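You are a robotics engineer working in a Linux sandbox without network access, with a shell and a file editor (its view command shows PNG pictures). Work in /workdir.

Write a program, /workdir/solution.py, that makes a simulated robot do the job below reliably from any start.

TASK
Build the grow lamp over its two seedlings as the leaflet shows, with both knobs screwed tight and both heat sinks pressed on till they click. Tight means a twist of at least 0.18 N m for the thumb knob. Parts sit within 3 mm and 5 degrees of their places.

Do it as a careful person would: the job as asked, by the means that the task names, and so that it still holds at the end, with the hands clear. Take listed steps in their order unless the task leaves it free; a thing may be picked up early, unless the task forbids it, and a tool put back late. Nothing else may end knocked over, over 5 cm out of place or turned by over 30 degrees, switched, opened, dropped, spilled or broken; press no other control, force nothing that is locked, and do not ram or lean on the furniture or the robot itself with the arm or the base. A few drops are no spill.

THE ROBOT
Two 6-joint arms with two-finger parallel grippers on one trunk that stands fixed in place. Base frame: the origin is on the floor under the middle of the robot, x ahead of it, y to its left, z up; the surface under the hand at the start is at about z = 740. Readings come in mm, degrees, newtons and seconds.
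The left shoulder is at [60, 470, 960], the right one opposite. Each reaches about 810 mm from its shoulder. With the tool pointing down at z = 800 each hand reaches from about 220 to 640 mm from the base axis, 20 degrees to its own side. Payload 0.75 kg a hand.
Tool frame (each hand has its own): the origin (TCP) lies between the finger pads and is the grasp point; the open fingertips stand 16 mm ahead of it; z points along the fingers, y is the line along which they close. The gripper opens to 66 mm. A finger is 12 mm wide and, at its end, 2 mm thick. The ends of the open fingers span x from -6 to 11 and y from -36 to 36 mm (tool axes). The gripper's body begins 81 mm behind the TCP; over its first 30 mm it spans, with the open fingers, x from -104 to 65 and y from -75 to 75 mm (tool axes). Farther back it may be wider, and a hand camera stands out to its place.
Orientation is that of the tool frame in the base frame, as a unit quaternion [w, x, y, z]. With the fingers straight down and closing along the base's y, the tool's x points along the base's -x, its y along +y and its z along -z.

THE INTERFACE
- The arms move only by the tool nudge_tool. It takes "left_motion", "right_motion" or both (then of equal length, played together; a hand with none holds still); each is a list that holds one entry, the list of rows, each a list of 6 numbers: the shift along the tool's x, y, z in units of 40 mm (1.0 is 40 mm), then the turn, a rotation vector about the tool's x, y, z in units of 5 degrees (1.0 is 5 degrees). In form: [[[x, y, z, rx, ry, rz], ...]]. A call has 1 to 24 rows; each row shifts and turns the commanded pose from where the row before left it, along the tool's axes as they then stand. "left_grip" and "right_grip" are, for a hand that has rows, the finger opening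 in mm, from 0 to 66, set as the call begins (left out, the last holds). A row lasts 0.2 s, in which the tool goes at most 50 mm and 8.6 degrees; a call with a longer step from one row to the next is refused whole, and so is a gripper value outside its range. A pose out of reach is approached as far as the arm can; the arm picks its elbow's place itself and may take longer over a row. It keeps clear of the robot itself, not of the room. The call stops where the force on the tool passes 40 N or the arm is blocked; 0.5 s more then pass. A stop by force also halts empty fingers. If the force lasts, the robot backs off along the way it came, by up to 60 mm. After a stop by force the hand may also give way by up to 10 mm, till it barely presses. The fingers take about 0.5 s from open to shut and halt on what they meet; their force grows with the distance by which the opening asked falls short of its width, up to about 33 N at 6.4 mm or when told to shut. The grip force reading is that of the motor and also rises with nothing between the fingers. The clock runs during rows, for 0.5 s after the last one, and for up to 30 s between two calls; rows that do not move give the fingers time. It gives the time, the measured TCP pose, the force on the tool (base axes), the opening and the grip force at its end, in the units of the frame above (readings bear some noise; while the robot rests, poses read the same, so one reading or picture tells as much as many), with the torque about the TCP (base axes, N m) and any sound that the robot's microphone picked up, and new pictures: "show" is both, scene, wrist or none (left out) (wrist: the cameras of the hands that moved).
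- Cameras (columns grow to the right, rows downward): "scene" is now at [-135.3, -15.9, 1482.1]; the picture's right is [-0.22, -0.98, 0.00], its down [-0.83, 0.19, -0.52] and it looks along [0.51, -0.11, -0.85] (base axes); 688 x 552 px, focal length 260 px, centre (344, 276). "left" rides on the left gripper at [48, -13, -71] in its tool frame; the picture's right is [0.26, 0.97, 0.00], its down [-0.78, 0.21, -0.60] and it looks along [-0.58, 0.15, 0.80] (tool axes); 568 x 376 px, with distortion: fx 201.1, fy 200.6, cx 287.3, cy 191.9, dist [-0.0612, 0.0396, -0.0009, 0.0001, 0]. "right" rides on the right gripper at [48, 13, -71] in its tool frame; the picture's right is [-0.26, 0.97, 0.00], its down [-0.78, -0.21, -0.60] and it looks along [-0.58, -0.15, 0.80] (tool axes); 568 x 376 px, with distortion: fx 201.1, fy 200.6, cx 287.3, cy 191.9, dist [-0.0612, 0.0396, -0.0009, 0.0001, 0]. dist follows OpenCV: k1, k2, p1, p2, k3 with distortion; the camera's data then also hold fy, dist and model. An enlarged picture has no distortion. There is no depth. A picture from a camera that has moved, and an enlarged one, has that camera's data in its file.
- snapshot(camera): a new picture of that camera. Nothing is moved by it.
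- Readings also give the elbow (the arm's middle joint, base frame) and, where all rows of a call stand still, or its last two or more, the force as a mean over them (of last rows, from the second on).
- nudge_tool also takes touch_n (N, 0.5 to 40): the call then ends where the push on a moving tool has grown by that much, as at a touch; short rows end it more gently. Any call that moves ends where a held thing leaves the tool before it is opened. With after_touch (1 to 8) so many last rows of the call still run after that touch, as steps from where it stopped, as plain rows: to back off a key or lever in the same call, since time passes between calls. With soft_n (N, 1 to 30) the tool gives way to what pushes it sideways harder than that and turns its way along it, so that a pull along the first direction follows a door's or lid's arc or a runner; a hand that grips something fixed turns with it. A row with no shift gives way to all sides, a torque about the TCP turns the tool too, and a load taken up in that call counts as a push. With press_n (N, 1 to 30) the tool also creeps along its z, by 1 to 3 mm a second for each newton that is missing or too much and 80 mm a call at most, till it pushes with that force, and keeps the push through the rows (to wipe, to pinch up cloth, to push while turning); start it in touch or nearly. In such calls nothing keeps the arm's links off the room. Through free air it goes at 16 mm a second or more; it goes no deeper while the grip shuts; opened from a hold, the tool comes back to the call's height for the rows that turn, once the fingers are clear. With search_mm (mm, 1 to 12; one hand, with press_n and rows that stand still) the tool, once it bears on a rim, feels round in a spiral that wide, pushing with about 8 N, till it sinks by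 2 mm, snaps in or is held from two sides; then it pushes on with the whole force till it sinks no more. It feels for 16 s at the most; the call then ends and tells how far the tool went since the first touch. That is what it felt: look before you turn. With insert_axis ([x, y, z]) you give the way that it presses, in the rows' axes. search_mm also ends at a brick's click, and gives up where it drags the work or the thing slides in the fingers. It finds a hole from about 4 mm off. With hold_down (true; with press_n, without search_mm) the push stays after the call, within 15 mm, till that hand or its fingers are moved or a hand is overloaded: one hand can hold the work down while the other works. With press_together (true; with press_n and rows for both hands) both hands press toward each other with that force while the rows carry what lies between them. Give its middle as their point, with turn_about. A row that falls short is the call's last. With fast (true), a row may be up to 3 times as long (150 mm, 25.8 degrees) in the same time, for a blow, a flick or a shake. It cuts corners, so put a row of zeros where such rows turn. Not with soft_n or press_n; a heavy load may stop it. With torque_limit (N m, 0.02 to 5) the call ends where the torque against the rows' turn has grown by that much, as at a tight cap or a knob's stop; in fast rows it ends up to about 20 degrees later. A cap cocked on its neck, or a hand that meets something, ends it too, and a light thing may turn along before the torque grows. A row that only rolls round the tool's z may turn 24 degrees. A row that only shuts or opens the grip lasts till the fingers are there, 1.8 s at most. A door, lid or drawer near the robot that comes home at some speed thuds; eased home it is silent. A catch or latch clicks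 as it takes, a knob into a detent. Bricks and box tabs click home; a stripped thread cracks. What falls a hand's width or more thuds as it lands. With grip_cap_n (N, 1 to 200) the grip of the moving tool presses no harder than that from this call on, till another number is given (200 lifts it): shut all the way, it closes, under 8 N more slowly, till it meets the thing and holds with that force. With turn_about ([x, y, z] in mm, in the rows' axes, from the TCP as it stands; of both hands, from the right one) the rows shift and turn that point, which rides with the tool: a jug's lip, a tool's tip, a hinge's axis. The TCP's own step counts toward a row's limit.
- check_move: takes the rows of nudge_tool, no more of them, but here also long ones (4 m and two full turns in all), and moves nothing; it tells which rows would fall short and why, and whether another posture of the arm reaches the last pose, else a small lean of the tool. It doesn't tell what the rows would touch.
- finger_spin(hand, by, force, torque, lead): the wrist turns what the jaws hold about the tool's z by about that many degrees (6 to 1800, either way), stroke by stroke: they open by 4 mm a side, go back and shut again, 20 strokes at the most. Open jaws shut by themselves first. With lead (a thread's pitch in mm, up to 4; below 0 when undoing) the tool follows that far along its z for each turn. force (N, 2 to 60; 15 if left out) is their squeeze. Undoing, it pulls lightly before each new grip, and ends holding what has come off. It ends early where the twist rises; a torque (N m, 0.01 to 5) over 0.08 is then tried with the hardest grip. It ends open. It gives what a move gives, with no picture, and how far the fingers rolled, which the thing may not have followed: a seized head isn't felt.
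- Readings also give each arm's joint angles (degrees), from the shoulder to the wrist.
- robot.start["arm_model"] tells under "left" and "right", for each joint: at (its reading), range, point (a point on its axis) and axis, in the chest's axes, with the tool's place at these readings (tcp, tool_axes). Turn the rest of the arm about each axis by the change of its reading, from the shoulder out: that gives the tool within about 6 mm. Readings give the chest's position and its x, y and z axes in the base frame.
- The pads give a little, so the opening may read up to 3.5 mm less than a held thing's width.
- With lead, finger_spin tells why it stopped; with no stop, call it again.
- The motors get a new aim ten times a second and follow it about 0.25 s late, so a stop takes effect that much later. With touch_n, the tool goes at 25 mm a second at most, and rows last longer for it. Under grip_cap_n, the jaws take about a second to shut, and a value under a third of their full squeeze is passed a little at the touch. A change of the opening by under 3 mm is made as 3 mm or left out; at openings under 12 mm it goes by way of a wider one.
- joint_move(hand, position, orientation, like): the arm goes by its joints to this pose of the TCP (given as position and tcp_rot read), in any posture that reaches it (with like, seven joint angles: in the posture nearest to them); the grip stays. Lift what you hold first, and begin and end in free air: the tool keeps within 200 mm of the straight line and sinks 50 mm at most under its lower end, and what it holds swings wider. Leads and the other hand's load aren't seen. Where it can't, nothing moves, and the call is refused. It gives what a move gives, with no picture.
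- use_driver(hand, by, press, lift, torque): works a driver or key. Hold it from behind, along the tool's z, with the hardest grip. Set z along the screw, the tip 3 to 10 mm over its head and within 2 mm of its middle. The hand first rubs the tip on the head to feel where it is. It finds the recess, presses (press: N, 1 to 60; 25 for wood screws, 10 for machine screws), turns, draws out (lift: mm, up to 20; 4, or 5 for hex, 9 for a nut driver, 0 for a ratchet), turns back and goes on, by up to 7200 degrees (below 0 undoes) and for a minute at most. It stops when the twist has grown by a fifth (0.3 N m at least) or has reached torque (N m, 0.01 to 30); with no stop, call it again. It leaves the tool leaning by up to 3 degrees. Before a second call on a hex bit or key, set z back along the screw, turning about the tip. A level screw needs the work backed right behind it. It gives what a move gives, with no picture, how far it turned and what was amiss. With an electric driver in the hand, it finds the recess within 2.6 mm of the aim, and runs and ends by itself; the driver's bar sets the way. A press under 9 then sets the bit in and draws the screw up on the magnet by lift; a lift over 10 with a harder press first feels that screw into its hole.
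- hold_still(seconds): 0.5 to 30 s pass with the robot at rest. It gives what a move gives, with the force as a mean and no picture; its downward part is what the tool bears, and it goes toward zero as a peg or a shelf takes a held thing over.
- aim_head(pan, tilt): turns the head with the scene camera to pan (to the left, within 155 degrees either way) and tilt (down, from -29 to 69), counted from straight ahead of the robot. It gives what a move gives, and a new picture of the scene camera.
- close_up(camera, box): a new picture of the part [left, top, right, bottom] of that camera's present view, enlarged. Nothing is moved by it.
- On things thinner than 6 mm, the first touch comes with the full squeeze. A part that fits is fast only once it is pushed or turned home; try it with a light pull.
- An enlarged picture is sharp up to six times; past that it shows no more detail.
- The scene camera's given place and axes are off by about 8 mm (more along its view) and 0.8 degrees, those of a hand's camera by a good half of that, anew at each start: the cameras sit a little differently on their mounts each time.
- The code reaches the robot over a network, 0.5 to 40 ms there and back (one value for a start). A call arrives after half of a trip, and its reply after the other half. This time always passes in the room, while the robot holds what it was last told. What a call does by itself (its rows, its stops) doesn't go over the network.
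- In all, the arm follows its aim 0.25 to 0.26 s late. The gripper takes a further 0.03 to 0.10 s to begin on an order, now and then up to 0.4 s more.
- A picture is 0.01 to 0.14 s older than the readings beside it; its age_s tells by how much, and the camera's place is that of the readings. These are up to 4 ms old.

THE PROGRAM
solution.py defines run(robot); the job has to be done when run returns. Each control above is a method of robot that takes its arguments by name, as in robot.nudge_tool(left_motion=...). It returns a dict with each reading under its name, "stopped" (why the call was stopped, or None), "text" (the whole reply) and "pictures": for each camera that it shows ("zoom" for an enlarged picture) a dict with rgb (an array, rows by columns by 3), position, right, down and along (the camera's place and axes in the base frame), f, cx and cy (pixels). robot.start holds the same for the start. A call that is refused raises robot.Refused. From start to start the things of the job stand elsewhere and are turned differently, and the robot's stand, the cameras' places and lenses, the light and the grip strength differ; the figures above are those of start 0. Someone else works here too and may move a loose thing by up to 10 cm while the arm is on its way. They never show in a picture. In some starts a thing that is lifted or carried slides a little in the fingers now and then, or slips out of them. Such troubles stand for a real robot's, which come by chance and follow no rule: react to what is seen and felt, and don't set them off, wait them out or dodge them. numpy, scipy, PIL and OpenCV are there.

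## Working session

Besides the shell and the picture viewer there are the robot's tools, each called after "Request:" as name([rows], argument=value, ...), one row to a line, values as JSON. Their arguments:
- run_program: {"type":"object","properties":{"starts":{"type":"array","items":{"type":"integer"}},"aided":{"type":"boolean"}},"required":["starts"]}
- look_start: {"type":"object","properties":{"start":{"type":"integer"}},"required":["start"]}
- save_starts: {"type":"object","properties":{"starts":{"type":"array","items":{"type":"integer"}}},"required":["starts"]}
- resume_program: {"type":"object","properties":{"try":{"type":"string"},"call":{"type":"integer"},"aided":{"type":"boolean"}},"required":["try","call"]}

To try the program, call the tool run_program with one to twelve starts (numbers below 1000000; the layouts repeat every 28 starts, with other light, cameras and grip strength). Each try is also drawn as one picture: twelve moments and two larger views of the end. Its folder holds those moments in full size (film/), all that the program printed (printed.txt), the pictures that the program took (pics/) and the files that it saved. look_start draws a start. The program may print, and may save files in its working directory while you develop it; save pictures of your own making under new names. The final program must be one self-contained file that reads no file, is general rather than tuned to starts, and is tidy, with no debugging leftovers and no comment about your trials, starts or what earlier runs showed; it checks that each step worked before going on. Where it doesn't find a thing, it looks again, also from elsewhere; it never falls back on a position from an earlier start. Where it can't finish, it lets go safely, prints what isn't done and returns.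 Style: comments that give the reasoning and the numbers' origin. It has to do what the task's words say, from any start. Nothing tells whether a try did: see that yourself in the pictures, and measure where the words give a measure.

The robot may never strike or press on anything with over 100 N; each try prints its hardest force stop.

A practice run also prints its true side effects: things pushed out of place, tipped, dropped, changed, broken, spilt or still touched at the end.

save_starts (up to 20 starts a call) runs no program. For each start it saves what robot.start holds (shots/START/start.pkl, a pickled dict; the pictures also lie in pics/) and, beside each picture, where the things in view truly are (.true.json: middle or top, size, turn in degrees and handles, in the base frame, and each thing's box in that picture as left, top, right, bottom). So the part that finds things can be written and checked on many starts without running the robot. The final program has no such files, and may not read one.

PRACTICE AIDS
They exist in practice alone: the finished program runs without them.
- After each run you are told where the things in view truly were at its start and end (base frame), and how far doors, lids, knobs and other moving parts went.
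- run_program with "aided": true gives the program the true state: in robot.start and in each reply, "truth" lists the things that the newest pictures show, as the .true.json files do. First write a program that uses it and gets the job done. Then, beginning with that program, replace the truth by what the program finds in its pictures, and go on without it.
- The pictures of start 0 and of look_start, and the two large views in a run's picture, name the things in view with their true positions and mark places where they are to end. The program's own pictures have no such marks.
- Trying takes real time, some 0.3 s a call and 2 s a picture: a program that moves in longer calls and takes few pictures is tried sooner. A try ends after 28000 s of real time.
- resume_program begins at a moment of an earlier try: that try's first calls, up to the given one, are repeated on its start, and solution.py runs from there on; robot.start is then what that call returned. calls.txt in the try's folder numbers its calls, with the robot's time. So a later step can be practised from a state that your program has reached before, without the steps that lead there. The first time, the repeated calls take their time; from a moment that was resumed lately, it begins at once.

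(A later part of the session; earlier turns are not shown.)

```bash
cd /workdir; cut -c1-200 runs/040_start88/out.txt | head -60; echo; cut -c1-200 runs/040_start96/out.txt | head -60
```

```text
   9     8 stock#1 gone () new (saucer[302 109 740],bar[543 110 740],post holder[480 335 740],post[510 334 750],post[446 333 750],pot[593 342 740],pot[356 346 740],heat sink[420 -86 740],heat sink[330
   9     8 calibrate base[444 117 740]
  13    23   fit#0 base 0.69 [463.22 119.94 724.66] yaw 94.4 tilt 0.3 d [-2.   2.8  3.   0.2  0.2 -0.4]
  15    27   fit#1 base 0.47 [441.04 131.04 747.28] yaw 96.8 tilt 1.3 d [ 0.8  1.1  0.1  1.3 -0.4  0.2]
  17    30   fit#2 base 0.90 [443.56 126.43 750.06] yaw 95.1 tilt 0.8 d [-0.   0.4  1.3  0.5 -0.5  0.3]
  19    34   fit#3 base 0.21 [475.57 111.75 740.61] yaw 91.2 tilt 1.2 d [-0.1 -0.9 -0.5 -1.2  0.1 -0.2]
  21    36   fit#4 base 0.31 [461.48 110.49 739.77] yaw 90.6 tilt 1.0 d [-0.4  1.1  3.  -0.4  0.9 -0.9]
  23    39   fit#5 base 0.31 [458.19 111.89 736.23] yaw 93.3 tilt 1.9 d [-0.3 -1.  -0.6 -1.9  0.5  0.2]
  25    42   fit#6 base 0.37 [459.47 118.77 739.21] yaw 91.5 tilt 1.9 d [ 1.2 -2.7 -0.8 -1.6  1.1 -1.5]
  25    42   fit#7 base 0.71 [467.26 119.59 737.71] yaw 94.0 tilt 1.6 d [ 0.6 -2.5 -2.3 -1.1 -1.1  0.9]
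  25    42   fit#8 base 0.91 [464.88 121.96 739.39] yaw 93.0 tilt 0.6 d [ 0.4  0.1 -1.8 -0.5  0.4 -0.1]
  25    42   fit#9 base 0.90 [462.38 119.19 740.94] yaw 93.0 tilt 0.3 d [-0.5  0.3  0.9  0.2 -0.2  0. ]
  25    42   fit#10 base 0.15 [461.72 118.38 741.93] yaw 92.7 tilt 0.2 d [-0.3  0.   0.7 -0.1  0.2 -0. ]
  25    42   fit#11 base 0.22 [462.98 117.48 740.19] yaw 93.4 tilt 0.7 d [-0.4  0.4  0.2  0.6  0.2 -0.2]
  25    42   fit#12 base 0.29 [458.7  118.08 740.46] yaw 92.5 tilt 1.3 d [-1.1  1.   1.7 -0.2  1.2 -0.8]
  25    42   fit#13 base 0.33 [461.45 121.11 740.  ] yaw 92.5 tilt 0.5 d [ 0.9 -0.9  0.  -0.1  0.4 -0.5]
  25    42   fit#14 base 0.61 [463.41 121.68 739.87] yaw 93.2 tilt 0.7 d [-0.2 -0.9 -0.1 -0.7 -0.2  0.2]
  25    42   fit#15 base 0.91 [462.54 121.17 739.95] yaw 93.0 tilt 0.4 d [-0.1  0.  -0.7 -0.3  0.2  0. ]
  25    42   fit#16 base 0.90 [462.37 119.21 740.93] yaw 93.0 tilt 0.3 d [-0.4  0.3  0.9  0.2 -0.2  0. ]
  25    42   fit#17 base 0.16 [461.65 118.33 741.95] yaw 92.6 tilt 0.2 d [-0.3  0.1  0.8  0.   0.2 -0.1]
  25    42   fit#18 base 0.27 [464.7  119.78 738.08] yaw 92.7 tilt 0.2 d [ 0.3 -0.2 -0.7  0.1 -0.2  0.3]
  25    42   fit#19 base 0.30 [458.79 118.08 740.37] yaw 92.5 tilt 1.2 d [-1.1  0.9  1.6 -0.3  1.2 -0.8]
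  25    42   fit#20 base 0.32 [461.89 120.95 739.83] yaw 92.6 tilt 0.3 d [ 0.1 -0.3 -0.2 -0.3  0.2 -0.4]
  25    42   TROUBLE the right hand's camera can't make out the base
  25    42 END the right hand's camera can't make out the base
  25    42 cpu 12

   9     8 stock#1 gone () new (saucer[385 105 740],bar[617  67 740],post holder[571 264 740],post[599 257 750],post[535 267 750],pot[513 336 740],pot[359 298 740],heat sink[ 410 -277  740],heat sink[
   9     8 calibrate base[509  70 740]
  11    29   fit#0 base 0.63 [509.27  75.91 727.28] yaw 92.2 tilt 1.2 d [ 0.2 -0.7  0.5 -1.1  0.3  0.3]
  13    33   fit#1 base 0.84 [494.95  77.58 751.09] yaw 92.6 tilt 1.1 d [ 0.8 -0.5  0.9  0.3 -1.  -0.3]
  15    36   fit#2 base 0.78 [511.83  71.97 740.94] yaw 90.7 tilt 0.4 d [ 0.4 -0.6 -0.7 -0.3  0.2  0.1]
  17    40   fit#3 base 0.40 [500.14  64.81 734.21] yaw 91.6 tilt 2.3 d [-0.9  0.8 -0.4  1.3  1.9 -0.5]
  19    42   fit#4 base 0.16 [516.21  63.69 740.71] yaw 88.4 tilt 1.6 d [-0.9  0.2  0.7 -1.5  0.7 -0.7]
  21    45   fit#5 base 0.27 [506.48  64.34 742.61] yaw 91.4 tilt 1.1 d [-0.1 -0.7 -0.6  0.3 -1.   0.6]
  23    48   fit#6 base 0.24 [502.    82.11 748.33] yaw 90.8 tilt 0.6 d [ 4.   3.6  5.1  0.4 -0.4  0.8]
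  23    48   fit#7 base 0.52 [511.76  71.93 738.77] yaw 91.2 tilt 1.0 d [ 0.4 -0.8 -1.2  0.  -1.   0.5]
  23    48   fit#8 base 0.84 [510.66  72.68 740.15] yaw 90.8 tilt 0.1 d [-0.2 -0.2  0.2  0.1  0.   0. ]
  23    48   fit#9 base 0.78 [511.17  71.03 740.7 ] yaw 90.8 tilt 0.3 d [-2.2 -0.2  0.7 -0.2  0.2  0.1]
  23    48   fit#10 base 0.07 [511.97  72.04 742.53] yaw 91.4 tilt 0.8 d [-0.1 -0.   1.3 -0.8 -0.1  0.1]
  23    48   fit#11 base 0.19 [507.07  69.2  739.86] yaw 91.1 tilt 0.8 d [-0.3  0.9  1.1  0.8 -0.2  0.1]
  23    48   fit#12 base 0.21 [507.95  72.68 739.46] yaw 90.9 tilt 0.5 d [ 0.2 -0.   0.7 -0.5  0.2  0.1]
  23    48   fit#13 base 0.22 [505.84  77.8  741.38] yaw 90.7 tilt 0.6 d [ 2.3  2.   2.6  0.4 -0.4 -0. ]
  23    48   fit#14 base 0.53 [511.66  71.95 738.8 ] yaw 91.2 tilt 1.0 d [ 0.4 -0.7 -1.2  0.  -1.   0.4]
  23    48   fit#15 base 0.84 [510.61  72.72 740.16] yaw 90.8 tilt 0.1 d [-0.2 -0.2  0.2  0.1  0.   0. ]
  23    48   fit#16 base 0.78 [511.11  71.06 740.68] yaw 90.8 tilt 0.3 d [-2.2 -0.2  0.7 -0.2  0.2  0.1]
  23    48   fit#17 base 0.08 [511.6   71.51 743.51] yaw 90.7 tilt 0.9 d [-1.   0.4  2.3  0.7  0.6 -0.4]
  23    48   fit#18 base 0.20 [507.14  69.18 739.86] yaw 91.1 tilt 0.5 d [-0.3  0.9  1.1  0.5 -0.2  0.4]
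  23    48   fit#19 base 0.21 [507.65  72.67 739.6 ] yaw 90.9 tilt 0.3 d [-0.5  0.3  0.8  0.2  0.2  0.1]
  23    48   fit#20 base 0.23 [506.06  77.7  741.11] yaw 90.7 tilt 0.4 d [ 2.3  1.9  2.3  0.3 -0.3 -0.1]
  23    48   TROUBLE the right hand's camera can't make out the base
  23    48 END the right hand's camera can't make out the base
  23    48 cpu 20
```

```bash
cd /workdir; export OMP_NUM_THREADS=1; python3 dev/show.py 040_start88 0 1 2 3 4 5 6 7 14; cp pics/a.png pics/b.png; python3 dev/show.py 040_start96 0 1 2 3 4 5 6 7 14
```

```text
(no output)
```

View /workdir/pics/b.png

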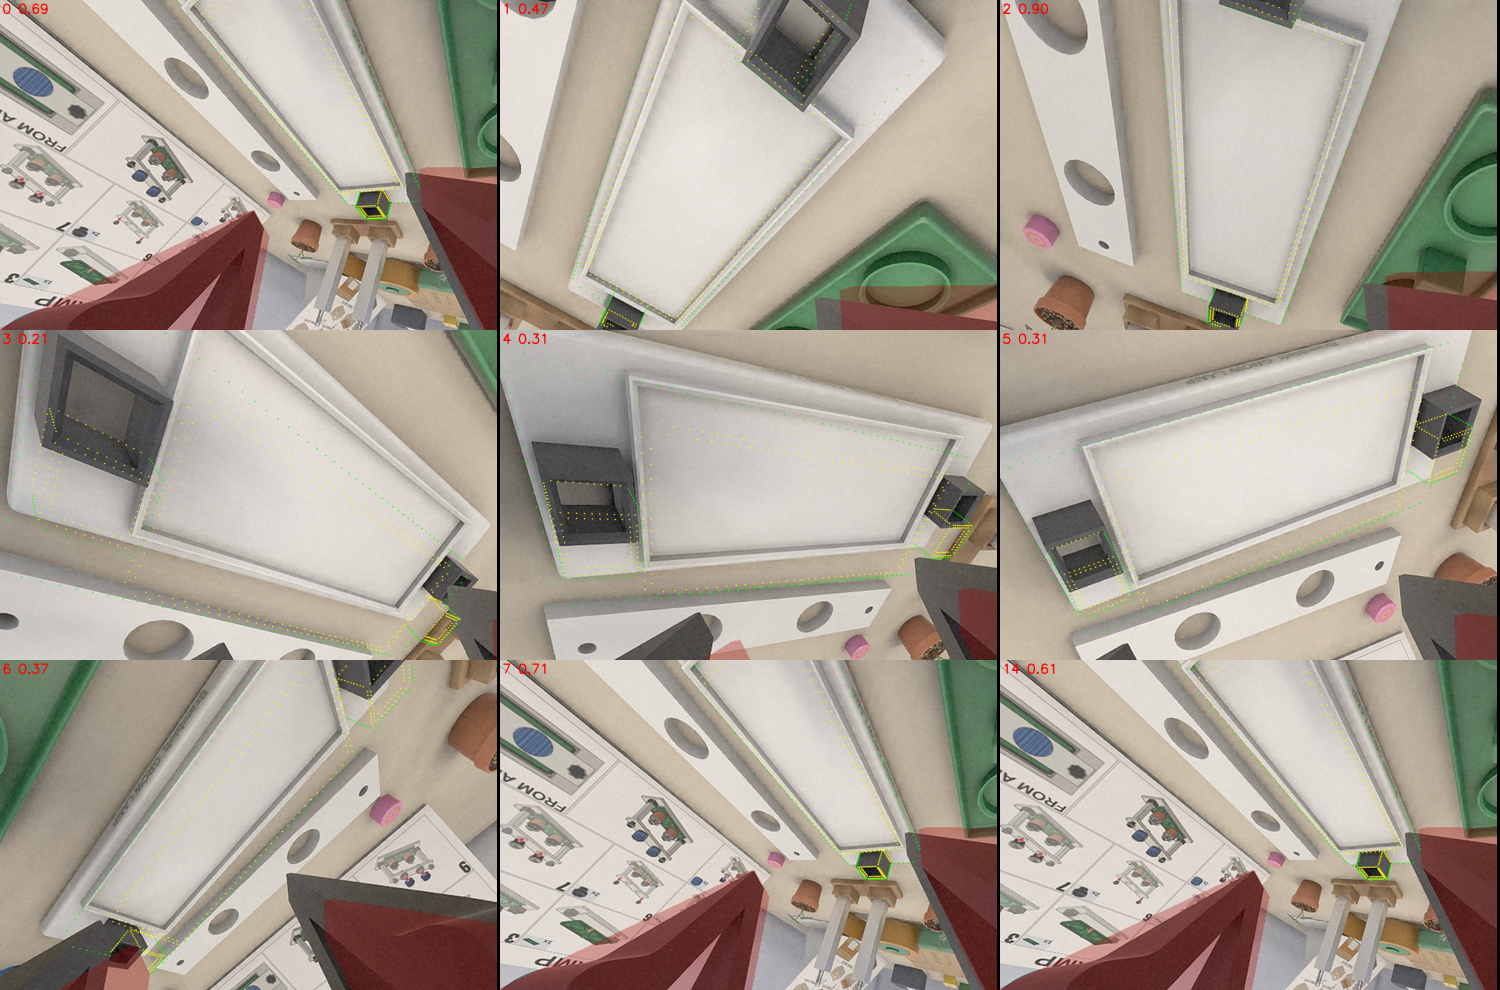

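View /workdir/pics/a.png

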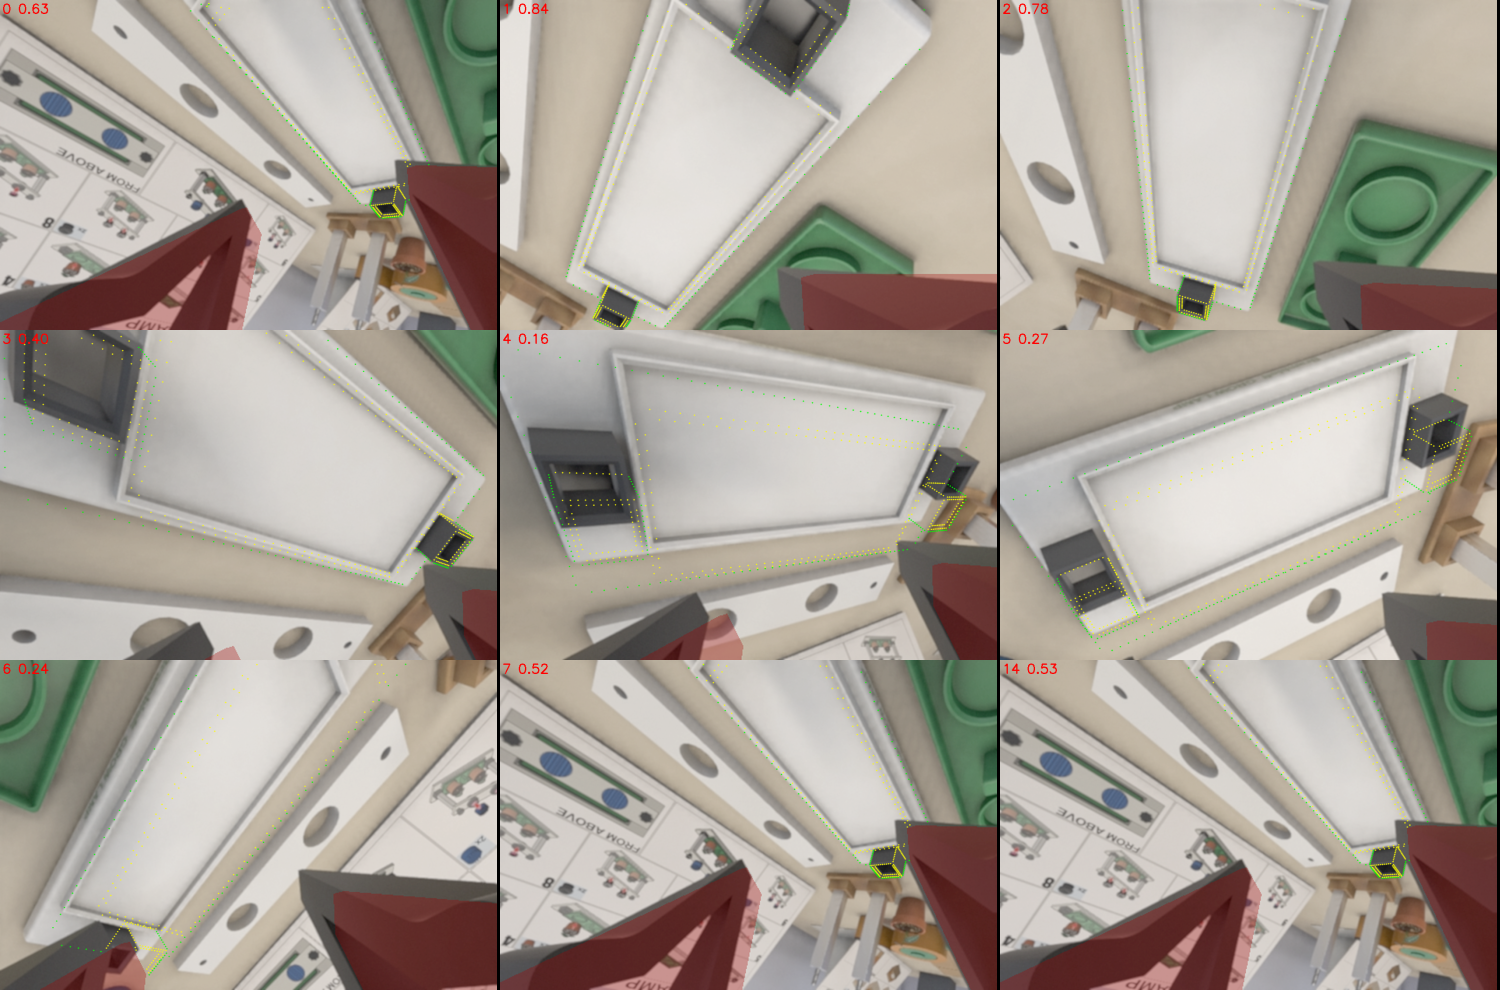

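```bash
cd /workdir; grep -v -E 'fit#|stock#.*gone \(\) new \(\)' runs/040_start95/out.txt | cut -c1-170 | awk 'NR>0' | grep -n -E 'TROUBLE|mount|CHECK|False|!!' | head -120
```

```text
7:  46    90 CHECKPOINT 0 call 46
8:  46    90 mount saucer place[442 -21 754]
16:  72   132 CHECKPOINT 1 call 72
17:  72   132 mount pot place[439  31 758]
26:  96   173 CHECKPOINT 2 call 96
27:  96   173 mount pot place[447 -74 756]
30:  98   179   -> False
44: 145   250 CHECKPOINT 3 call 145
52: 164   282 -> False
60: 183   316 -> False
62: 183   316 mount post place[433  97 756]
71: 210   358 CHECKPOINT 4 call 210
72: 210   358 mount post place[ 452 -139  755]
76: 225   385     TROUBLE the post does not come down on the table
88: 273   446 CHECKPOINT 5 call 273
89: 273   446 mount bar place[441 -21 896]
97: 308   494 CHECKPOINT 6 call 308
184: 588  1029 mount shade place[438  30 883]
194: 625  1080 CHECKPOINT 7 call 625
195: 625  1080 mount shade place[448 -74 883]
203: 652  1116 CHECKPOINT 8 call 652
204: 652  1116 mount light module place[440  31 920]
214: 686  1166 CHECKPOINT 9 call 686
215: 686  1166 mount light module place[447 -73 919]
224: 718  1212 CHECKPOINT 10 call 718
225: 718  1212 mount heat sink place[438  30 920]
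230: 741  1260       TROUBLE the left hand does not get to its place
232: 743  1263     !! nudge_tool None ['heard: thud']
234: 748  1282       TROUBLE the heat sink does not come down on the table
237: 754  1301       TROUBLE the heat sink does not come down on the table
250: 799  1374 CHECKPOINT 11 call 799
253: 807  1385   !! nudge_tool None ['heard: snap']
255: 809  1388 mount heat sink place[446 -74 919]
264: 837  1431 CHECKPOINT 12 call 837
268: 843  1438   !! nudge_tool None ['heard: snap']
```

```bash
cd /workdir; grep -v -E 'stock#.*gone \(\) new \(\)' runs/040_start95/out.txt | cut -c1-190 | awk '$1>=652 && $1<=812'
```

```text
 652  1116     fit#160 shade 0.84 [447.17 -73.01 882.46] yaw 4.3 tilt 0.1 d [-0.8  0.4 -1.3 -0.1 -0.2  0. ]
 652  1116   sits R shade[447 -73 882] place[447 -73 883] -> True
 652  1116     miss [ 0.1 -0.6 -0.4] tilt 0.1 yaw 0.2 true None
 652  1116 CHECKPOINT 8 call 652
 652  1116 mount light module place[440  31 920]
 652  1116   plan light module[283 221 741] place[440  31 920] -> (2.68,L,(255,10,0),place[440  31 920],(210,10,0))
 652  1116   plan light module[281 145 740] place[440  31 920] -> (2.35,L,(255,10,0),place[440  31 920],(210,10,0))
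 652  1116   pick L light module[281 145 740] (255,10,0)
 655  1126     fit#161 light module 0.96 [281.86 146.05 740.08] yaw -0.0 tilt 0.8 d [ 0.8  1.2  0.1  0.8 -0.2 -0. ]
 662  1136   put L place[440  31 920] (210,10,0)
 664  1140     fit#162 light module 0.95 [482.64  57.46 945.74] yaw 49.2 tilt 0.4 d [-1.1  1.5  0.9  0.  -0.1 -0. ]
 665  1140     fit#163 shade 0.81 [437.96  30.39 882.64] yaw 94.3 tilt 0.1 d [-0.7  2.6  0.1 -0.1 -0.1  0. ]
 672  1151     tap L place[438  30 920] [436.7  34.7 943.5] -> 11.43
 674  1152     fit#164 light module 0.95 [439.68  30.97 945.08] yaw 49.1 tilt 0.6 d [ 0.2  0.   0.2  0.1 -0.3 -0. ]
 682  1162     tap L place[438  30 920] [436.1  35.2 943.3] -> 0.45
 682  1162   let_go L light module
 686  1166     fit#165 light module 0.96 [436.61  31.7  920.22] yaw 48.8 tilt 1.2 d [ 1.2  0.4 -0.4  1.4 -0.6 -0. ]
 686  1166   sits L light module[437  32 920] place[438  30 920] -> True
 686  1166     miss [1.5 1.2 0.6] tilt 1.2 yaw -0.5 true None
 686  1166 CHECKPOINT 9 call 686
 686  1166 mount light module place[447 -73 919]
 686  1166   plan light module[283 221 741] place[447 -73 919] -> (6.14,L,(105,30,0),place[447 -73 919],(300,30,0))
 686  1166   pick L light module[283 221 741] (105,30,0)
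 689  1174     fit#166 light module 0.96 [283.86 221.44 740.57] yaw -14.5 tilt 0.2 d [ 0.8  0.5 -0.2 -0.5 -0.5  0. ]
 695  1183   put L place[447 -73 919] (300,30,0)
 698  1191     fit#167 light module 0.95 [467.72 -56.3  948.3 ] yaw -160.6 tilt 0.6 d [ 0.5  1.4  1.2  0.3 -0.4  0. ]
 699  1191     fit#168 shade 0.78 [445.67 -74.24 882.24] yaw 4.3 tilt 0.1 d [-1.6 -1.2 -0.2  0.1  0.   0. ]
 707  1202     tap L place[446 -74 919] [443.8 -69.3 944.2] -> 6.02
 709  1203     fit#169 light module 0.93 [447.9  -70.89 937.46] yaw -161.2 tilt 2.2 d [ 2.7  0.3  1.4 -2.2  0.4  0. ]
 714  1209     tap L place[446 -74 919] [445.1 -70.6 942.8] -> 1.94
 714  1209   let_go L light module
 718  1212     fit#170 light module 0.95 [445.8  -73.19 919.41] yaw -160.8 tilt 0.8 d [-0.8 -0.1 -1.9 -1.7 -0.3 -0. ]
 718  1212   sits L light module[446 -73 919] place[446 -74 919] -> True
 718  1212     miss [0.3 1.1 0.2] tilt 0.8 yaw -0.1 true None
 718  1212 CHECKPOINT 10 call 718
 718  1212 mount heat sink place[438  30 920]
 718  1212   plan heat sink[ 304 -139  740] place[438  30 920] -> (4.38,L,(210,20,0),place[438  30 920],(210,20,0))
 718  1212   plan heat sink[ 349 -217  740] place[438  30 920] -> (4.56,R,(150,20,0),place[438  30 920],(330,20,0))
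 718  1212   pick L heat sink[ 304 -139  740] (210,20,0)
 720  1217     fit#171 heat sink 0.89 [ 303.21 -139.    738.48] yaw 79.0 tilt 0.3 d [-0.   1.1 -1.5 -0.2 -0.2  0.1]
 729  1232   put L place[438  30 920] (210,20,0)
 732  1237     fit#172 heat sink 0.39 [448.     3.73 961.23] yaw 94.4 tilt 2.6 d [ 0.7  1.2 -1.2  0.1  1.2  0.8]
 732  1237     fit#173 heat sink 0.35 [448.59   3.22 960.95] yaw 94.7 tilt 6.0 d [ 1.2  1.   3.7 -0.   4.7  1.2]
 732  1237     fit#174 heat sink 0.35 [447.32   5.01 963.09] yaw 90.4 tilt 2.1 d [ 2.   1.3 -4.3 -0.1  0.7 -3.2]
 732  1237     fit#175 heat sink 0.36 [447.93   3.55 959.28] yaw 80.7 tilt 2.0 d [ -0.2   2.2  -3.4   0.8   4.9 -12.9]
 732  1237     fit#176 heat sink 0.38 [449.26   2.62 956.47] yaw 95.7 tilt 2.9 d [-2.4  0.5 -1.3  0.2  3.9  2.1]
 732  1237     fit#177 heat sink 0.37 [447.75   3.99 961.4 ] yaw 103.5 tilt 1.6 d [ 0.9  0.7 -6.1 -0.5  8.1  9.9]
 732  1237     fit#178 heat sink 0.30 [448.92   2.31 961.87] yaw 102.0 tilt 12.5 d [ 1.3  1.1 -0.2 -0.1  3.2  9. ]
 732  1237     fit#179 heat sink 0.29 [448.92   1.95 960.9 ] yaw 100.6 tilt 9.9 d [1.2 1.3 3.8 0.2 0.6 7.4]
 732  1237     fit#180 heat sink 0.31 [448.49   2.78 963.  ] yaw 101.4 tilt 13.0 d [ 1.1  1.1 -3.9 -0.1  3.7  8.5]
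 732  1237     fit#181 heat sink 0.30 [447.29   4.38 958.55] yaw 95.1 tilt 7.0 d [-0.4  1.3 -4.5 -0.   7.7  1.6]
 732  1237     fit#182 heat sink 0.32 [449.56   2.61 954.84] yaw 88.4 tilt 6.5 d [-3.7  1.  -3.2  0.5  8.2 -5.1]
 732  1237     fit#183 heat sink 0.19 [448.31   0.53 969.84] yaw 100.1 tilt 21.8 d [-5.   1.9  0.4  0.3 -7.1  8.3]
 732  1237     fit#184 heat sink 0.29 [448.07   3.67 964.95] yaw 102.9 tilt 17.3 d [ 4.   1.2  2.9  0.1  0.  10.4]
 732  1237     fit#185 heat sink 0.25 [451.06   0.46 957.97] yaw 91.5 tilt 17.1 d [ 1.   0.4  0.8  0.3 -0.2 -1. ]
 732  1237     fit#186 heat sink 0.35 [447.82   4.02 965.74] yaw 101.5 tilt 17.1 d [ 3.1  1.  -1.1  0.1 -0.2  9. ]
 732  1237     fit#187 heat sink 0.23 [442.55   6.75 960.03] yaw 101.7 tilt 17.7 d [ 2.2  2.8 -4.2 -0.1  5.1  9.4]
 732  1237     fit#188 heat sink 0.22 [446.9    4.61 954.85] yaw 95.7 tilt 15.3 d [-3.   1.2 -4.3 -0.2  7.4  2.9]
 732  1237     fit#189 heat sink 0.20 [446.91   4.72 971.01] yaw 97.5 tilt 22.5 d [-0.8  0.9  1.5 -0.   0.3  5.8]
 732  1237     fit#190 heat sink 0.29 [449.34   1.55 959.12] yaw 94.7 tilt 25.0 d [ 3.3  1.4 -3.   0.4 -0.3  3.5]
 732  1237     fit#191 heat sink 0.28 [451.51  -3.31 953.84] yaw 87.4 tilt 31.7 d [ 2.1  1.9 -4.3  0.4  6.4 -2.1]
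 732  1237     fit#192 heat sink 0.35 [449.03   1.74 962.62] yaw 93.5 tilt 31.1 d [ 2.5  1.6 -4.2 -0.3  5.8  4.1]
 733  1237     fit#193 shade 0.30 [438.41  32.93 882.57] yaw 94.3 tilt 0.1 d [ 2.5 -0.7 -0.1  0.   0.  -0. ]
 734  1237     fit#194 shade 0.30 [438.39  32.94 883.47] yaw 94.3 tilt 0.1 d [ 2.5 -0.6  0.8  0.  -0.   0. ]
 737  1247     fit#195 heat sink 0.40 [411.51 -15.04 953.75] yaw 92.3 tilt 3.9 d [ 0.1  0.   0.2  0.3  3.2 -2.8]
 737  1247     fit#196 heat sink 0.38 [412.22 -15.58 950.97] yaw 95.5 tilt 0.2 d [-1.6 -0.4  2.2  0.  -0.5  0.3]
 737  1247     fit#197 heat sink 0.39 [411.13 -14.66 954.84] yaw 92.8 tilt 4.4 d [ 0.5  0.1 -3.6  0.3  3.7 -2.3]
 737  1247     fit#198 heat sink 0.37 [411.12 -14.7  952.  ] yaw 95.3 tilt 2.9 d [-0.9 -0.1 -2.   0.4  4.5  0.2]
 737  1247     fit#199 heat sink 0.39 [412.25 -15.49 948.32] yaw 105.1 tilt 6.3 d [-3.3 -1.6 -1.1 -0.1  1.1 10.1]
 737  1247     fit#200 heat sink 0.29 [410.43 -13.33 953.53] yaw 88.5 tilt 5.3 d [ 0.5  0.5 -5.7 -0.3  2.1 -6.6]
 737  1247     fit#201 heat sink 0.25 [413.22 -17.05 951.45] yaw 108.5 tilt 11.7 d [-0.1 -0.7 -1.7 -0.4  3.1 13.9]
 737  1247     fit#202 heat sink 0.30 [413.82 -16.78 951.58] yaw 104.2 tilt 12.2 d [ 0.7 -1.1  3.3 -0.1  3.6  9.6]
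 737  1247     fit#203 heat sink 0.31 [412.33 -16.6  952.7 ] yaw 99.9 tilt 8.3 d [-1.  -0.1 -5.5 -0.  -0.4  5. ]
 737  1247     fit#204 heat sink 0.31 [410.43 -13.33 952.71] yaw 96.7 tilt 6.9 d [-0.3 -0.3 -1.7 -0.2  8.4  1.7]
 737  1247     fit#205 heat sink 0.34 [412.06 -15.15 945.85] yaw 105.9 tilt 12.8 d [-4.8 -2.1 -4.4 -0.4  2.5 11.3]
 737  1247     fit#206 heat sink 0.24 [405.44 -11.32 956.11] yaw 95.4 tilt 13.8 d [ 3.9  2.7 -4.   0.1  1.6  1. ]
 737  1247     fit#207 heat sink 0.35 [411.27 -15.09 957.34] yaw 100.9 tilt 15.9 d [ 3.4  0.   4.2  0.3 -0.7  6.7]
 737  1247     fit#208 heat sink 0.25 [412.63 -17.06 953.01] yaw 100.7 tilt 12.4 d [ 1.2  0.   4.7  0.5 -4.2  6.1]
 737  1247     fit#209 heat sink 0.23 [412.36 -16.13 954.43] yaw 102.8 tilt 15.6 d [ 0.6 -0.5 -3.5  0.3 -1.1  8.5]
 737  1247     fit#210 heat sink 0.29 [405.49 -11.04 951.79] yaw 92.1 tilt 21.5 d [ 1.2  2.8 -4.6 -0.1  1.9 -1.2]
 737  1247     fit#211 heat sink 0.33 [405.56 -10.85 951.81] yaw 89.0 tilt 22.2 d [-0.8  3.3 -0.1 -0.   1.1 -4.2]
 737  1247     fit#212 heat sink 0.23 [409.58 -12.92 962.48] yaw 83.2 tilt 24.2 d [-1.1  1.6  1.1 -0.3 -0.9 -9.6]
 737  1247     fit#213 heat sink 0.28 [415.55 -18.44 950.28] yaw 103.3 tilt 31.4 d [ 2.1 -0.8 -3.2 -0.8  6.7 12.2]
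 737  1247     fit#214 heat sink 0.33 [414.69 -20.78 949.2 ] yaw 90.0 tilt 33.0 d [ 3.6  0.6 -0.1 -0.4  8.3 -0.5]
 737  1247     fit#215 heat sink 0.32 [412.49 -16.95 955.89] yaw 96.4 tilt 31.7 d [ 2.5  0.2 -1.9 -0.2  7.   5.3]
 738  1247     fit#216 shade 0.78 [436.25  31.17 882.36] yaw 94.3 tilt 0.2 d [ 0.9  1.7 -0.3 -0.1 -0.  -0. ]
 741  1260       TROUBLE the left hand does not get to its place
 741  1260   recover
 743  1263     !! nudge_tool None ['heard: thud']
 743  1263     put L spot[300  20 740] (210,20,0)
 746  1271       fit#217 heat sink 0.43 [318.56  26.53 761.33] yaw 82.4 tilt 1.0 d [-4.5  0.6 -4.5 -0.1  0.  -6.6]
 746  1271       fit#218 heat sink 0.47 [320.03  25.45 760.19] yaw 102.1 tilt 7.1 d [-3.6 -1.2 -0.3 -0.7  6.7 13.4]
 746  1271       fit#219 heat sink 0.32 [318.01  26.72 764.06] yaw 79.9 tilt 4.7 d [-3.5  1.1 -6.5  0.3  4.3 -9. ]
 746  1271       fit#220 heat sink 0.37 [319.37  26.16 760.11] yaw 93.6 tilt 1.3 d [-4.9 -0.8 -5.7 -0.2  8.8  4.7]
 746  1271       fit#221 heat sink 0.31 [318.81  26.61 761.01] yaw 102.6 tilt 1.8 d [-4.8 -1.3  0.  -0.8  6.1 13.7]
 746  1271       fit#222 heat sink 0.31 [317.79  28.36 764.75] yaw 94.1 tilt 1.3 d [-2.4 -0.5 -6.1 -0.8  8.1  5.2]
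 746  1271       fit#223 heat sink 0.34 [320.44  24.83 760.26] yaw 88.2 tilt 12.8 d [-3.9 -0.6 -4.9 -0.2  4.5 -0.1]
 746  1271       fit#224 heat sink 0.34 [320.99  23.97 758.66] yaw 82.7 tilt 14.3 d [-3.4 -0.6 -1.6 -0.   5.9 -5.4]
 746  1271       fit#225 heat sink 0.38 [318.58  26.53 764.35] yaw 90.8 tilt 6.7 d [-3.5 -0.  -6.1 -0.3 -1.8  2.1]
 746  1271       fit#226 heat sink 0.25 [318.15  27.62 759.39] yaw 96.9 tilt 7.2 d [-4.8 -1.  -7.2 -0.6  8.5  8.3]
 746  1271       fit#227 heat sink 0.32 [317.12  29.94 759.66] yaw 90.3 tilt 15.1 d [-5.5 -0.9 -3.1  0.2  0.6  2.4]
 746  1271       fit#228 heat sink 0.26 [313.04  29.67 766.03] yaw 90.6 tilt 10.1 d [-0.4  3.  -5.8  0.1  5.6  2.2]
 746  1271       fit#229 heat sink 0.38 [319.7   25.02 762.24] yaw 90.1 tilt 17.2 d [-2.2 -0.1 -2.9 -0.4  0.8  2.4]
 746  1271       fit#230 heat sink 0.39 [320.31  24.93 761.12] yaw 89.9 tilt 15.6 d [-1.7 -0.5  0.8 -0.3 -0.8  1.9]
 746  1271       fit#231 heat sink 0.42 [319.6   25.89 764.17] yaw 98.4 tilt 22.6 d [-1.8 -0.6 -5.6 -0.9  6.2 11.6]
 746  1271       fit#232 heat sink 0.18 [313.04  40.99 764.21] yaw 86.6 tilt 29.4 d [ 4.7 -2.8 -5.7 -0.1 -5.7  1.4]
 746  1271       fit#233 heat sink 0.23 [317.95  34.19 759.33] yaw 84.5 tilt 23.6 d [-4.7 -2.8 -4.9 -0.2  0.1 -2. ]
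 746  1271       fit#234 heat sink 0.26 [309.36  31.17 767.89] yaw 103.5 tilt 17.8 d [ 2.4  3.7 -4.8 -0.6  5.9 16. ]
 746  1271       fit#235 heat sink 0.43 [319.86  25.57 763.5 ] yaw 97.2 tilt 24.8 d [ 0.2 -0.2 -1.7 -0.4  0.4 10.8]
 746  1271       fit#236 heat sink 0.30 [322.62  21.58 755.55] yaw 89.5 tilt 29.3 d [-1.2 -0.5 -5.4 -0.2  5.   4.1]
 746  1271       fit#237 heat sink 0.41 [319.23  26.   765.02] yaw 90.6 tilt 25.8 d [-1.1 -0.2 -4.7 -0.5  1.4  4.5]
 748  1282       TROUBLE the heat sink does not come down on the table
 748  1282   recover
 750  1285     put L spot[ 300 -140  740] (210,20,0)
 752  1292       fit#238 heat sink 0.35 [ 305.25 -134.56  757.53] yaw 76.8 tilt 0.9 d [ 2.  -0.5  0.2 -0.1 -0.6 10.2]
 752  1292       fit#239 heat sink 0.32 [ 306.11 -135.82  753.18] yaw 68.9 tilt 4.1 d [-1.  -0.9  0.8 -0.4 -3.9  2.4]
 752  1292       fit#240 heat sink 0.31 [ 305.08 -134.51  760.25] yaw 63.6 tilt 6.6 d [ 3.5 -0.5 -2.2  0.6  6.8 -2.8]
 752  1292       fit#241 heat sink 0.39 [ 306.1  -135.64  754.66] yaw 68.6 tilt 1.3 d [ 0.4 -1.3 -2.7  0.4  7.   2.1]
 752  1292       fit#242 heat sink 0.34 [ 306.03 -135.45  753.34] yaw 67.5 tilt 5.4 d [-1.2 -1.   0.9 -0.2  2.8  1. ]
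 752  1292       fit#243 heat sink 0.35 [ 305.31 -134.58  757.37] yaw 67.3 tilt 1.0 d [ 1.8 -0.6 -5.   0.1  7.2  0.7]
 752  1292       fit#244 heat sink 0.26 [ 305.37 -135.74  758.67] yaw 76.9 tilt 8.6 d [ 3.8  0.1  1.2  0.1  0.9 10.6]
 752  1292       fit#245 heat sink 0.17 [ 308.51 -138.98  749.84] yaw 64.4 tilt 8.3 d [ 0.2 -2.6 -2.7  0.   0.6 -1.9]
 752  1292       fit#246 heat sink 0.34 [ 305.06 -134.81  760.57] yaw 71.8 tilt 9.7 d [ 4.1 -0.1 -1.9 -0.1  1.9  5.6]
 752  1292       fit#247 heat sink 0.33 [ 304.92 -133.28  754.17] yaw 77.3 tilt 13.1 d [-0.4 -1.5 -3.7  0.   3.1 11.5]
 752  1292       fit#248 heat sink 0.31 [ 306.09 -135.42  749.69] yaw 68.8 tilt 12.5 d [-3.9 -1.4 -3.2 -0.   3.8  2.9]
 752  1292       fit#249 heat sink 0.30 [ 304.61 -133.25  755.78] yaw 78.5 tilt 10.6 d [ 1.4 -0.9 -6.8 -0.3  5.7 12.5]
 752  1292       fit#250 heat sink 0.29 [ 305.43 -136.27  755.25] yaw 69.4 tilt 18.8 d [ 6.2  0.2 -3.  -0.1  3.1  4.3]
 752  1292       fit#251 heat sink 0.20 [ 308.32 -138.71  751.94] yaw 69.3 tilt 14.2 d [ 3.  -2.1 -1.1  0.2 -1.5  3.5]
 752  1292       fit#252 heat sink 0.24 [ 305.24 -135.46  760.28] yaw 75.8 tilt 16.0 d [ 4.9  0.3 -2.5  0.   0.3 10.3]
 752  1292       fit#253 heat sink 0.29 [ 304.28 -131.9   753.96] yaw 63.6 tilt 18.0 d [-0.7 -0.1 -4.3  0.1  6.3 -1.6]
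 752  1292       fit#254 heat sink 0.27 [ 303.37 -123.61  751.86] yaw 64.5 tilt 23.9 d [ 3.8 -1.6 -2.6 -0.1  0.3  0.4]
 752  1292       fit#255 heat sink 0.30 [ 304.14 -131.91  756.04] yaw 62.8 tilt 15.2 d [ 1.4  0.  -6.8  0.2  9.1 -2.8]
 752  1292       fit#256 heat sink 0.31 [ 305.12 -136.6   757.13] yaw 64.9 tilt 22.3 d [ 7.   0.  -1.5  0.5 -1.5  0.3]
 752  1292       fit#257 heat sink 0.30 [ 306.15 -139.86  749.09] yaw 63.8 tilt 22.7 d [ 5.6  0.2 -4.9 -0.7 -1.1 -0.5]
 752  1292       fit#258 heat sink 0.25 [ 303.78 -142.57  760.29] yaw 68.0 tilt 25.4 d [ 0.3  3.4 -3.2 -0.2  1.6  4.3]
 754  1301       TROUBLE the heat sink does not come down on the table
 754  1301   recover
 756  1305     put L spot[300 220 740] (30,20,0)
 760  1317       fit#259 heat sink 0.29 [298.71 228.26 756.74] yaw -118.2 tilt 2.2 d [-1.  -0.6 -0.6  0.   0.5  0. ]
 760  1317       fit#260 heat sink 0.26 [299.51 225.46 748.5 ] yaw -129.7 tilt 0.8 d [  1.1   0.7  -3.9  -0.4  -1.4 -11.5]
 760  1317       fit#261 heat sink 0.23 [299.42 227.24 758.76] yaw -115.6 tilt 2.7 d [ 0.1 -0.  -3.6  0.3  1.   2.6]
 760  1317       fit#262 heat sink 0.33 [298.65 227.04 756.78] yaw -124.3 tilt 3.3 d [-1.4 -0.2 -0.8 -0.4  3.2 -6.1]
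 760  1317       fit#263 heat sink 0.42 [300.43 221.32 747.82] yaw -126.9 tilt 6.3 d [ 2.6  1.9 -5.  -0.3  0.1 -8.5]
 760  1317       fit#264 heat sink 0.29 [299.61 226.56 759.26] yaw -124.5 tilt 0.8 d [ 0.3  0.4 -3.1  0.7  7.1 -6.2]
 760  1317       fit#265 heat sink 0.26 [299.   229.93 756.63] yaw -122.9 tilt 10.2 d [-0.2 -0.3 -0.7 -0.1  0.5 -4.3]
 760  1317       fit#266 heat sink 0.26 [299.93 228.84 748.47] yaw -124.1 tilt 13.9 d [ 3.1  0.4 -4.1 -0.   4.2 -5.2]
 760  1317       fit#267 heat sink 0.21 [298.77 227.84 760.46] yaw -121.0 tilt 14.2 d [ 2.1 -0.6 -1.9  0.1  4.5 -2.1]
 760  1317       fit#268 heat sink 0.34 [298.42 226.71 754.45] yaw -127.0 tilt 9.9 d [-3.2 -0.  -3.6 -0.   4.5 -8.5]
 760  1317       fit#269 heat sink 0.27 [299.22 218.36 747.58] yaw -122.3 tilt 18.7 d [ 0.9  0.3 -6.7  0.  -4.4 -2.7]
 760  1317       fit#270 heat sink 0.35 [299.49 225.12 759.23] yaw -126.0 tilt 5.8 d [ 0.3  0.6 -3.4  0.6  8.6 -7.6]
 760  1317       fit#271 heat sink 0.32 [300.16 230.47 756.79] yaw -119.8 tilt 27.6 d [ 4.7  1.  -1.7  0.   9.9  1.3]
 760  1317       fit#272 heat sink 0.25 [300.18 231.49 748.53] yaw -123.5 tilt 20.7 d [ 3.1  0.5 -4.6  0.2  3.1 -3.8]
 760  1317       fit#273 heat sink 0.20 [300.11 229.29 760.08] yaw -120.5 tilt 20.5 d [ 2.1  0.8 -2.5 -0.1  2.8 -0.7]
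 760  1317       fit#274 heat sink 0.21 [299.09 224.67 755.35] yaw -117.3 tilt 14.3 d [-2.4 -0.5 -3.1  0.2  8.1  1.8]
 760  1317       fit#275 heat sink 0.29 [297.77 214.98 750.59] yaw -127.9 tilt 21.8 d [ 3.2  0.  -4.3 -0.3  0.6 -8. ]
 760  1317       fit#276 heat sink 0.20 [299.64 223.93 757.76] yaw -122.7 tilt 13.1 d [-0.1  0.7 -5.4  0.3  9.2 -3.9]
 760  1317       fit#277 heat sink 0.34 [300.2  230.64 756.83] yaw -120.1 tilt 28.1 d [ 4.6  1.  -1.8  0.1  2.4  1.1]
 760  1317       fit#278 heat sink 0.25 [300.11 232.53 753.41] yaw -119.4 tilt 28.6 d [ 5.2  1.  -0.8  0.3  2.9  1.8]
 760  1317       fit#279 heat sink 0.29 [300.48 230.65 759.51] yaw -121.5 tilt 31.6 d [ 3.1  1.3 -3.8 -0.   5.9  0.7]
 764  1329     let_go L heat sink
 768  1332     fit#280 heat sink 0.89 [299.84 222.61 740.42] yaw -116.5 tilt 0.6 d [ 0.4 -0.3 -6.3  0.3  0.2  2.5]
 768  1332     survey [ 303.03 -136.54  781.98]
 776  1338   plan heat sink[300 223 740] place[436  31 919] -> (2.89,L,(210,10,0),place[436  31 919],(210,10,0))
 776  1338   plan heat sink[ 349 -217  740] place[436  31 919] -> (4.55,R,(150,20,0),place[436  31 919],(330,20,0))
 776  1338   pick L heat sink[300 223 740] (210,10,0)
 778  1345     fit#281 heat sink 0.89 [299.59 221.84 740.09] yaw -116.5 tilt 0.5 d [ 0.8  0.1 -0.3 -0.1 -0.1  0. ]
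 783  1352   put L place[436  31 919] (210,10,0)
 786  1360     fit#282 heat sink 0.96 [479.91  57.52 954.75] yaw 93.9 tilt 0.5 d [-1.2  1.3  0.6  0.1  0.  -0.6]
 787  1360     fit#283 shade 0.80 [437.25  29.96 882.69] yaw 94.3 tilt 0.2 d [-1.3 -0.9  0.3 -0.  -0.   0. ]
 795  1371     tap L place[437  30 920] [437.5  31.5 938.2] -> 0.32
 795  1371   let_go L heat sink
 799  1374     fit#284 heat sink 0.85 [438.35  30.28 919.96] yaw 93.9 tilt 0.4 d [ 0.9 -0.1 -0.9 -0.  -0.8 -0.3]
 799  1374   sits L heat sink[438  30 920] place[437  30 920] -> True
 799  1374     miss [ 0.3 -1.2  0.3] tilt 0.4 yaw -0.1 true None
 799  1374 CHECKPOINT 11 call 799
 799  1374 press heat sink[438  30 920]
 806  1384     push 10 tool [436.57  32.62 967.96] yaw 123.9 gap 0.0 25.7 F [-6.3, 6.2, 9.8] T [-0.15, -0.09, 0.0]
 807  1385   !! nudge_tool None ['heard: snap']
 807  1385     push 14 tool [437.3   31.03 967.27] yaw 123.8 gap 0.0 25.8 F [7.5, -8.4, 22.7] T [0.24, 0.33, 0.01]
 809  1388 mount heat sink place[446 -74 919]
 809  1388   plan heat sink[ 349 -217  740] place[446 -74 919] -> (0.43,R,(135,0,0),place[446 -74 919],(315,0,0))
 809  1388   pick R heat sink[ 349 -217  740] (135,0,0)
 812  1397     fit#285 heat sink 0.91 [ 347.61 -215.82  739.25] yaw -43.7 tilt 0.1 d [-2.2 -0.1 -0.7  0.1  0.1  0.3]
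```

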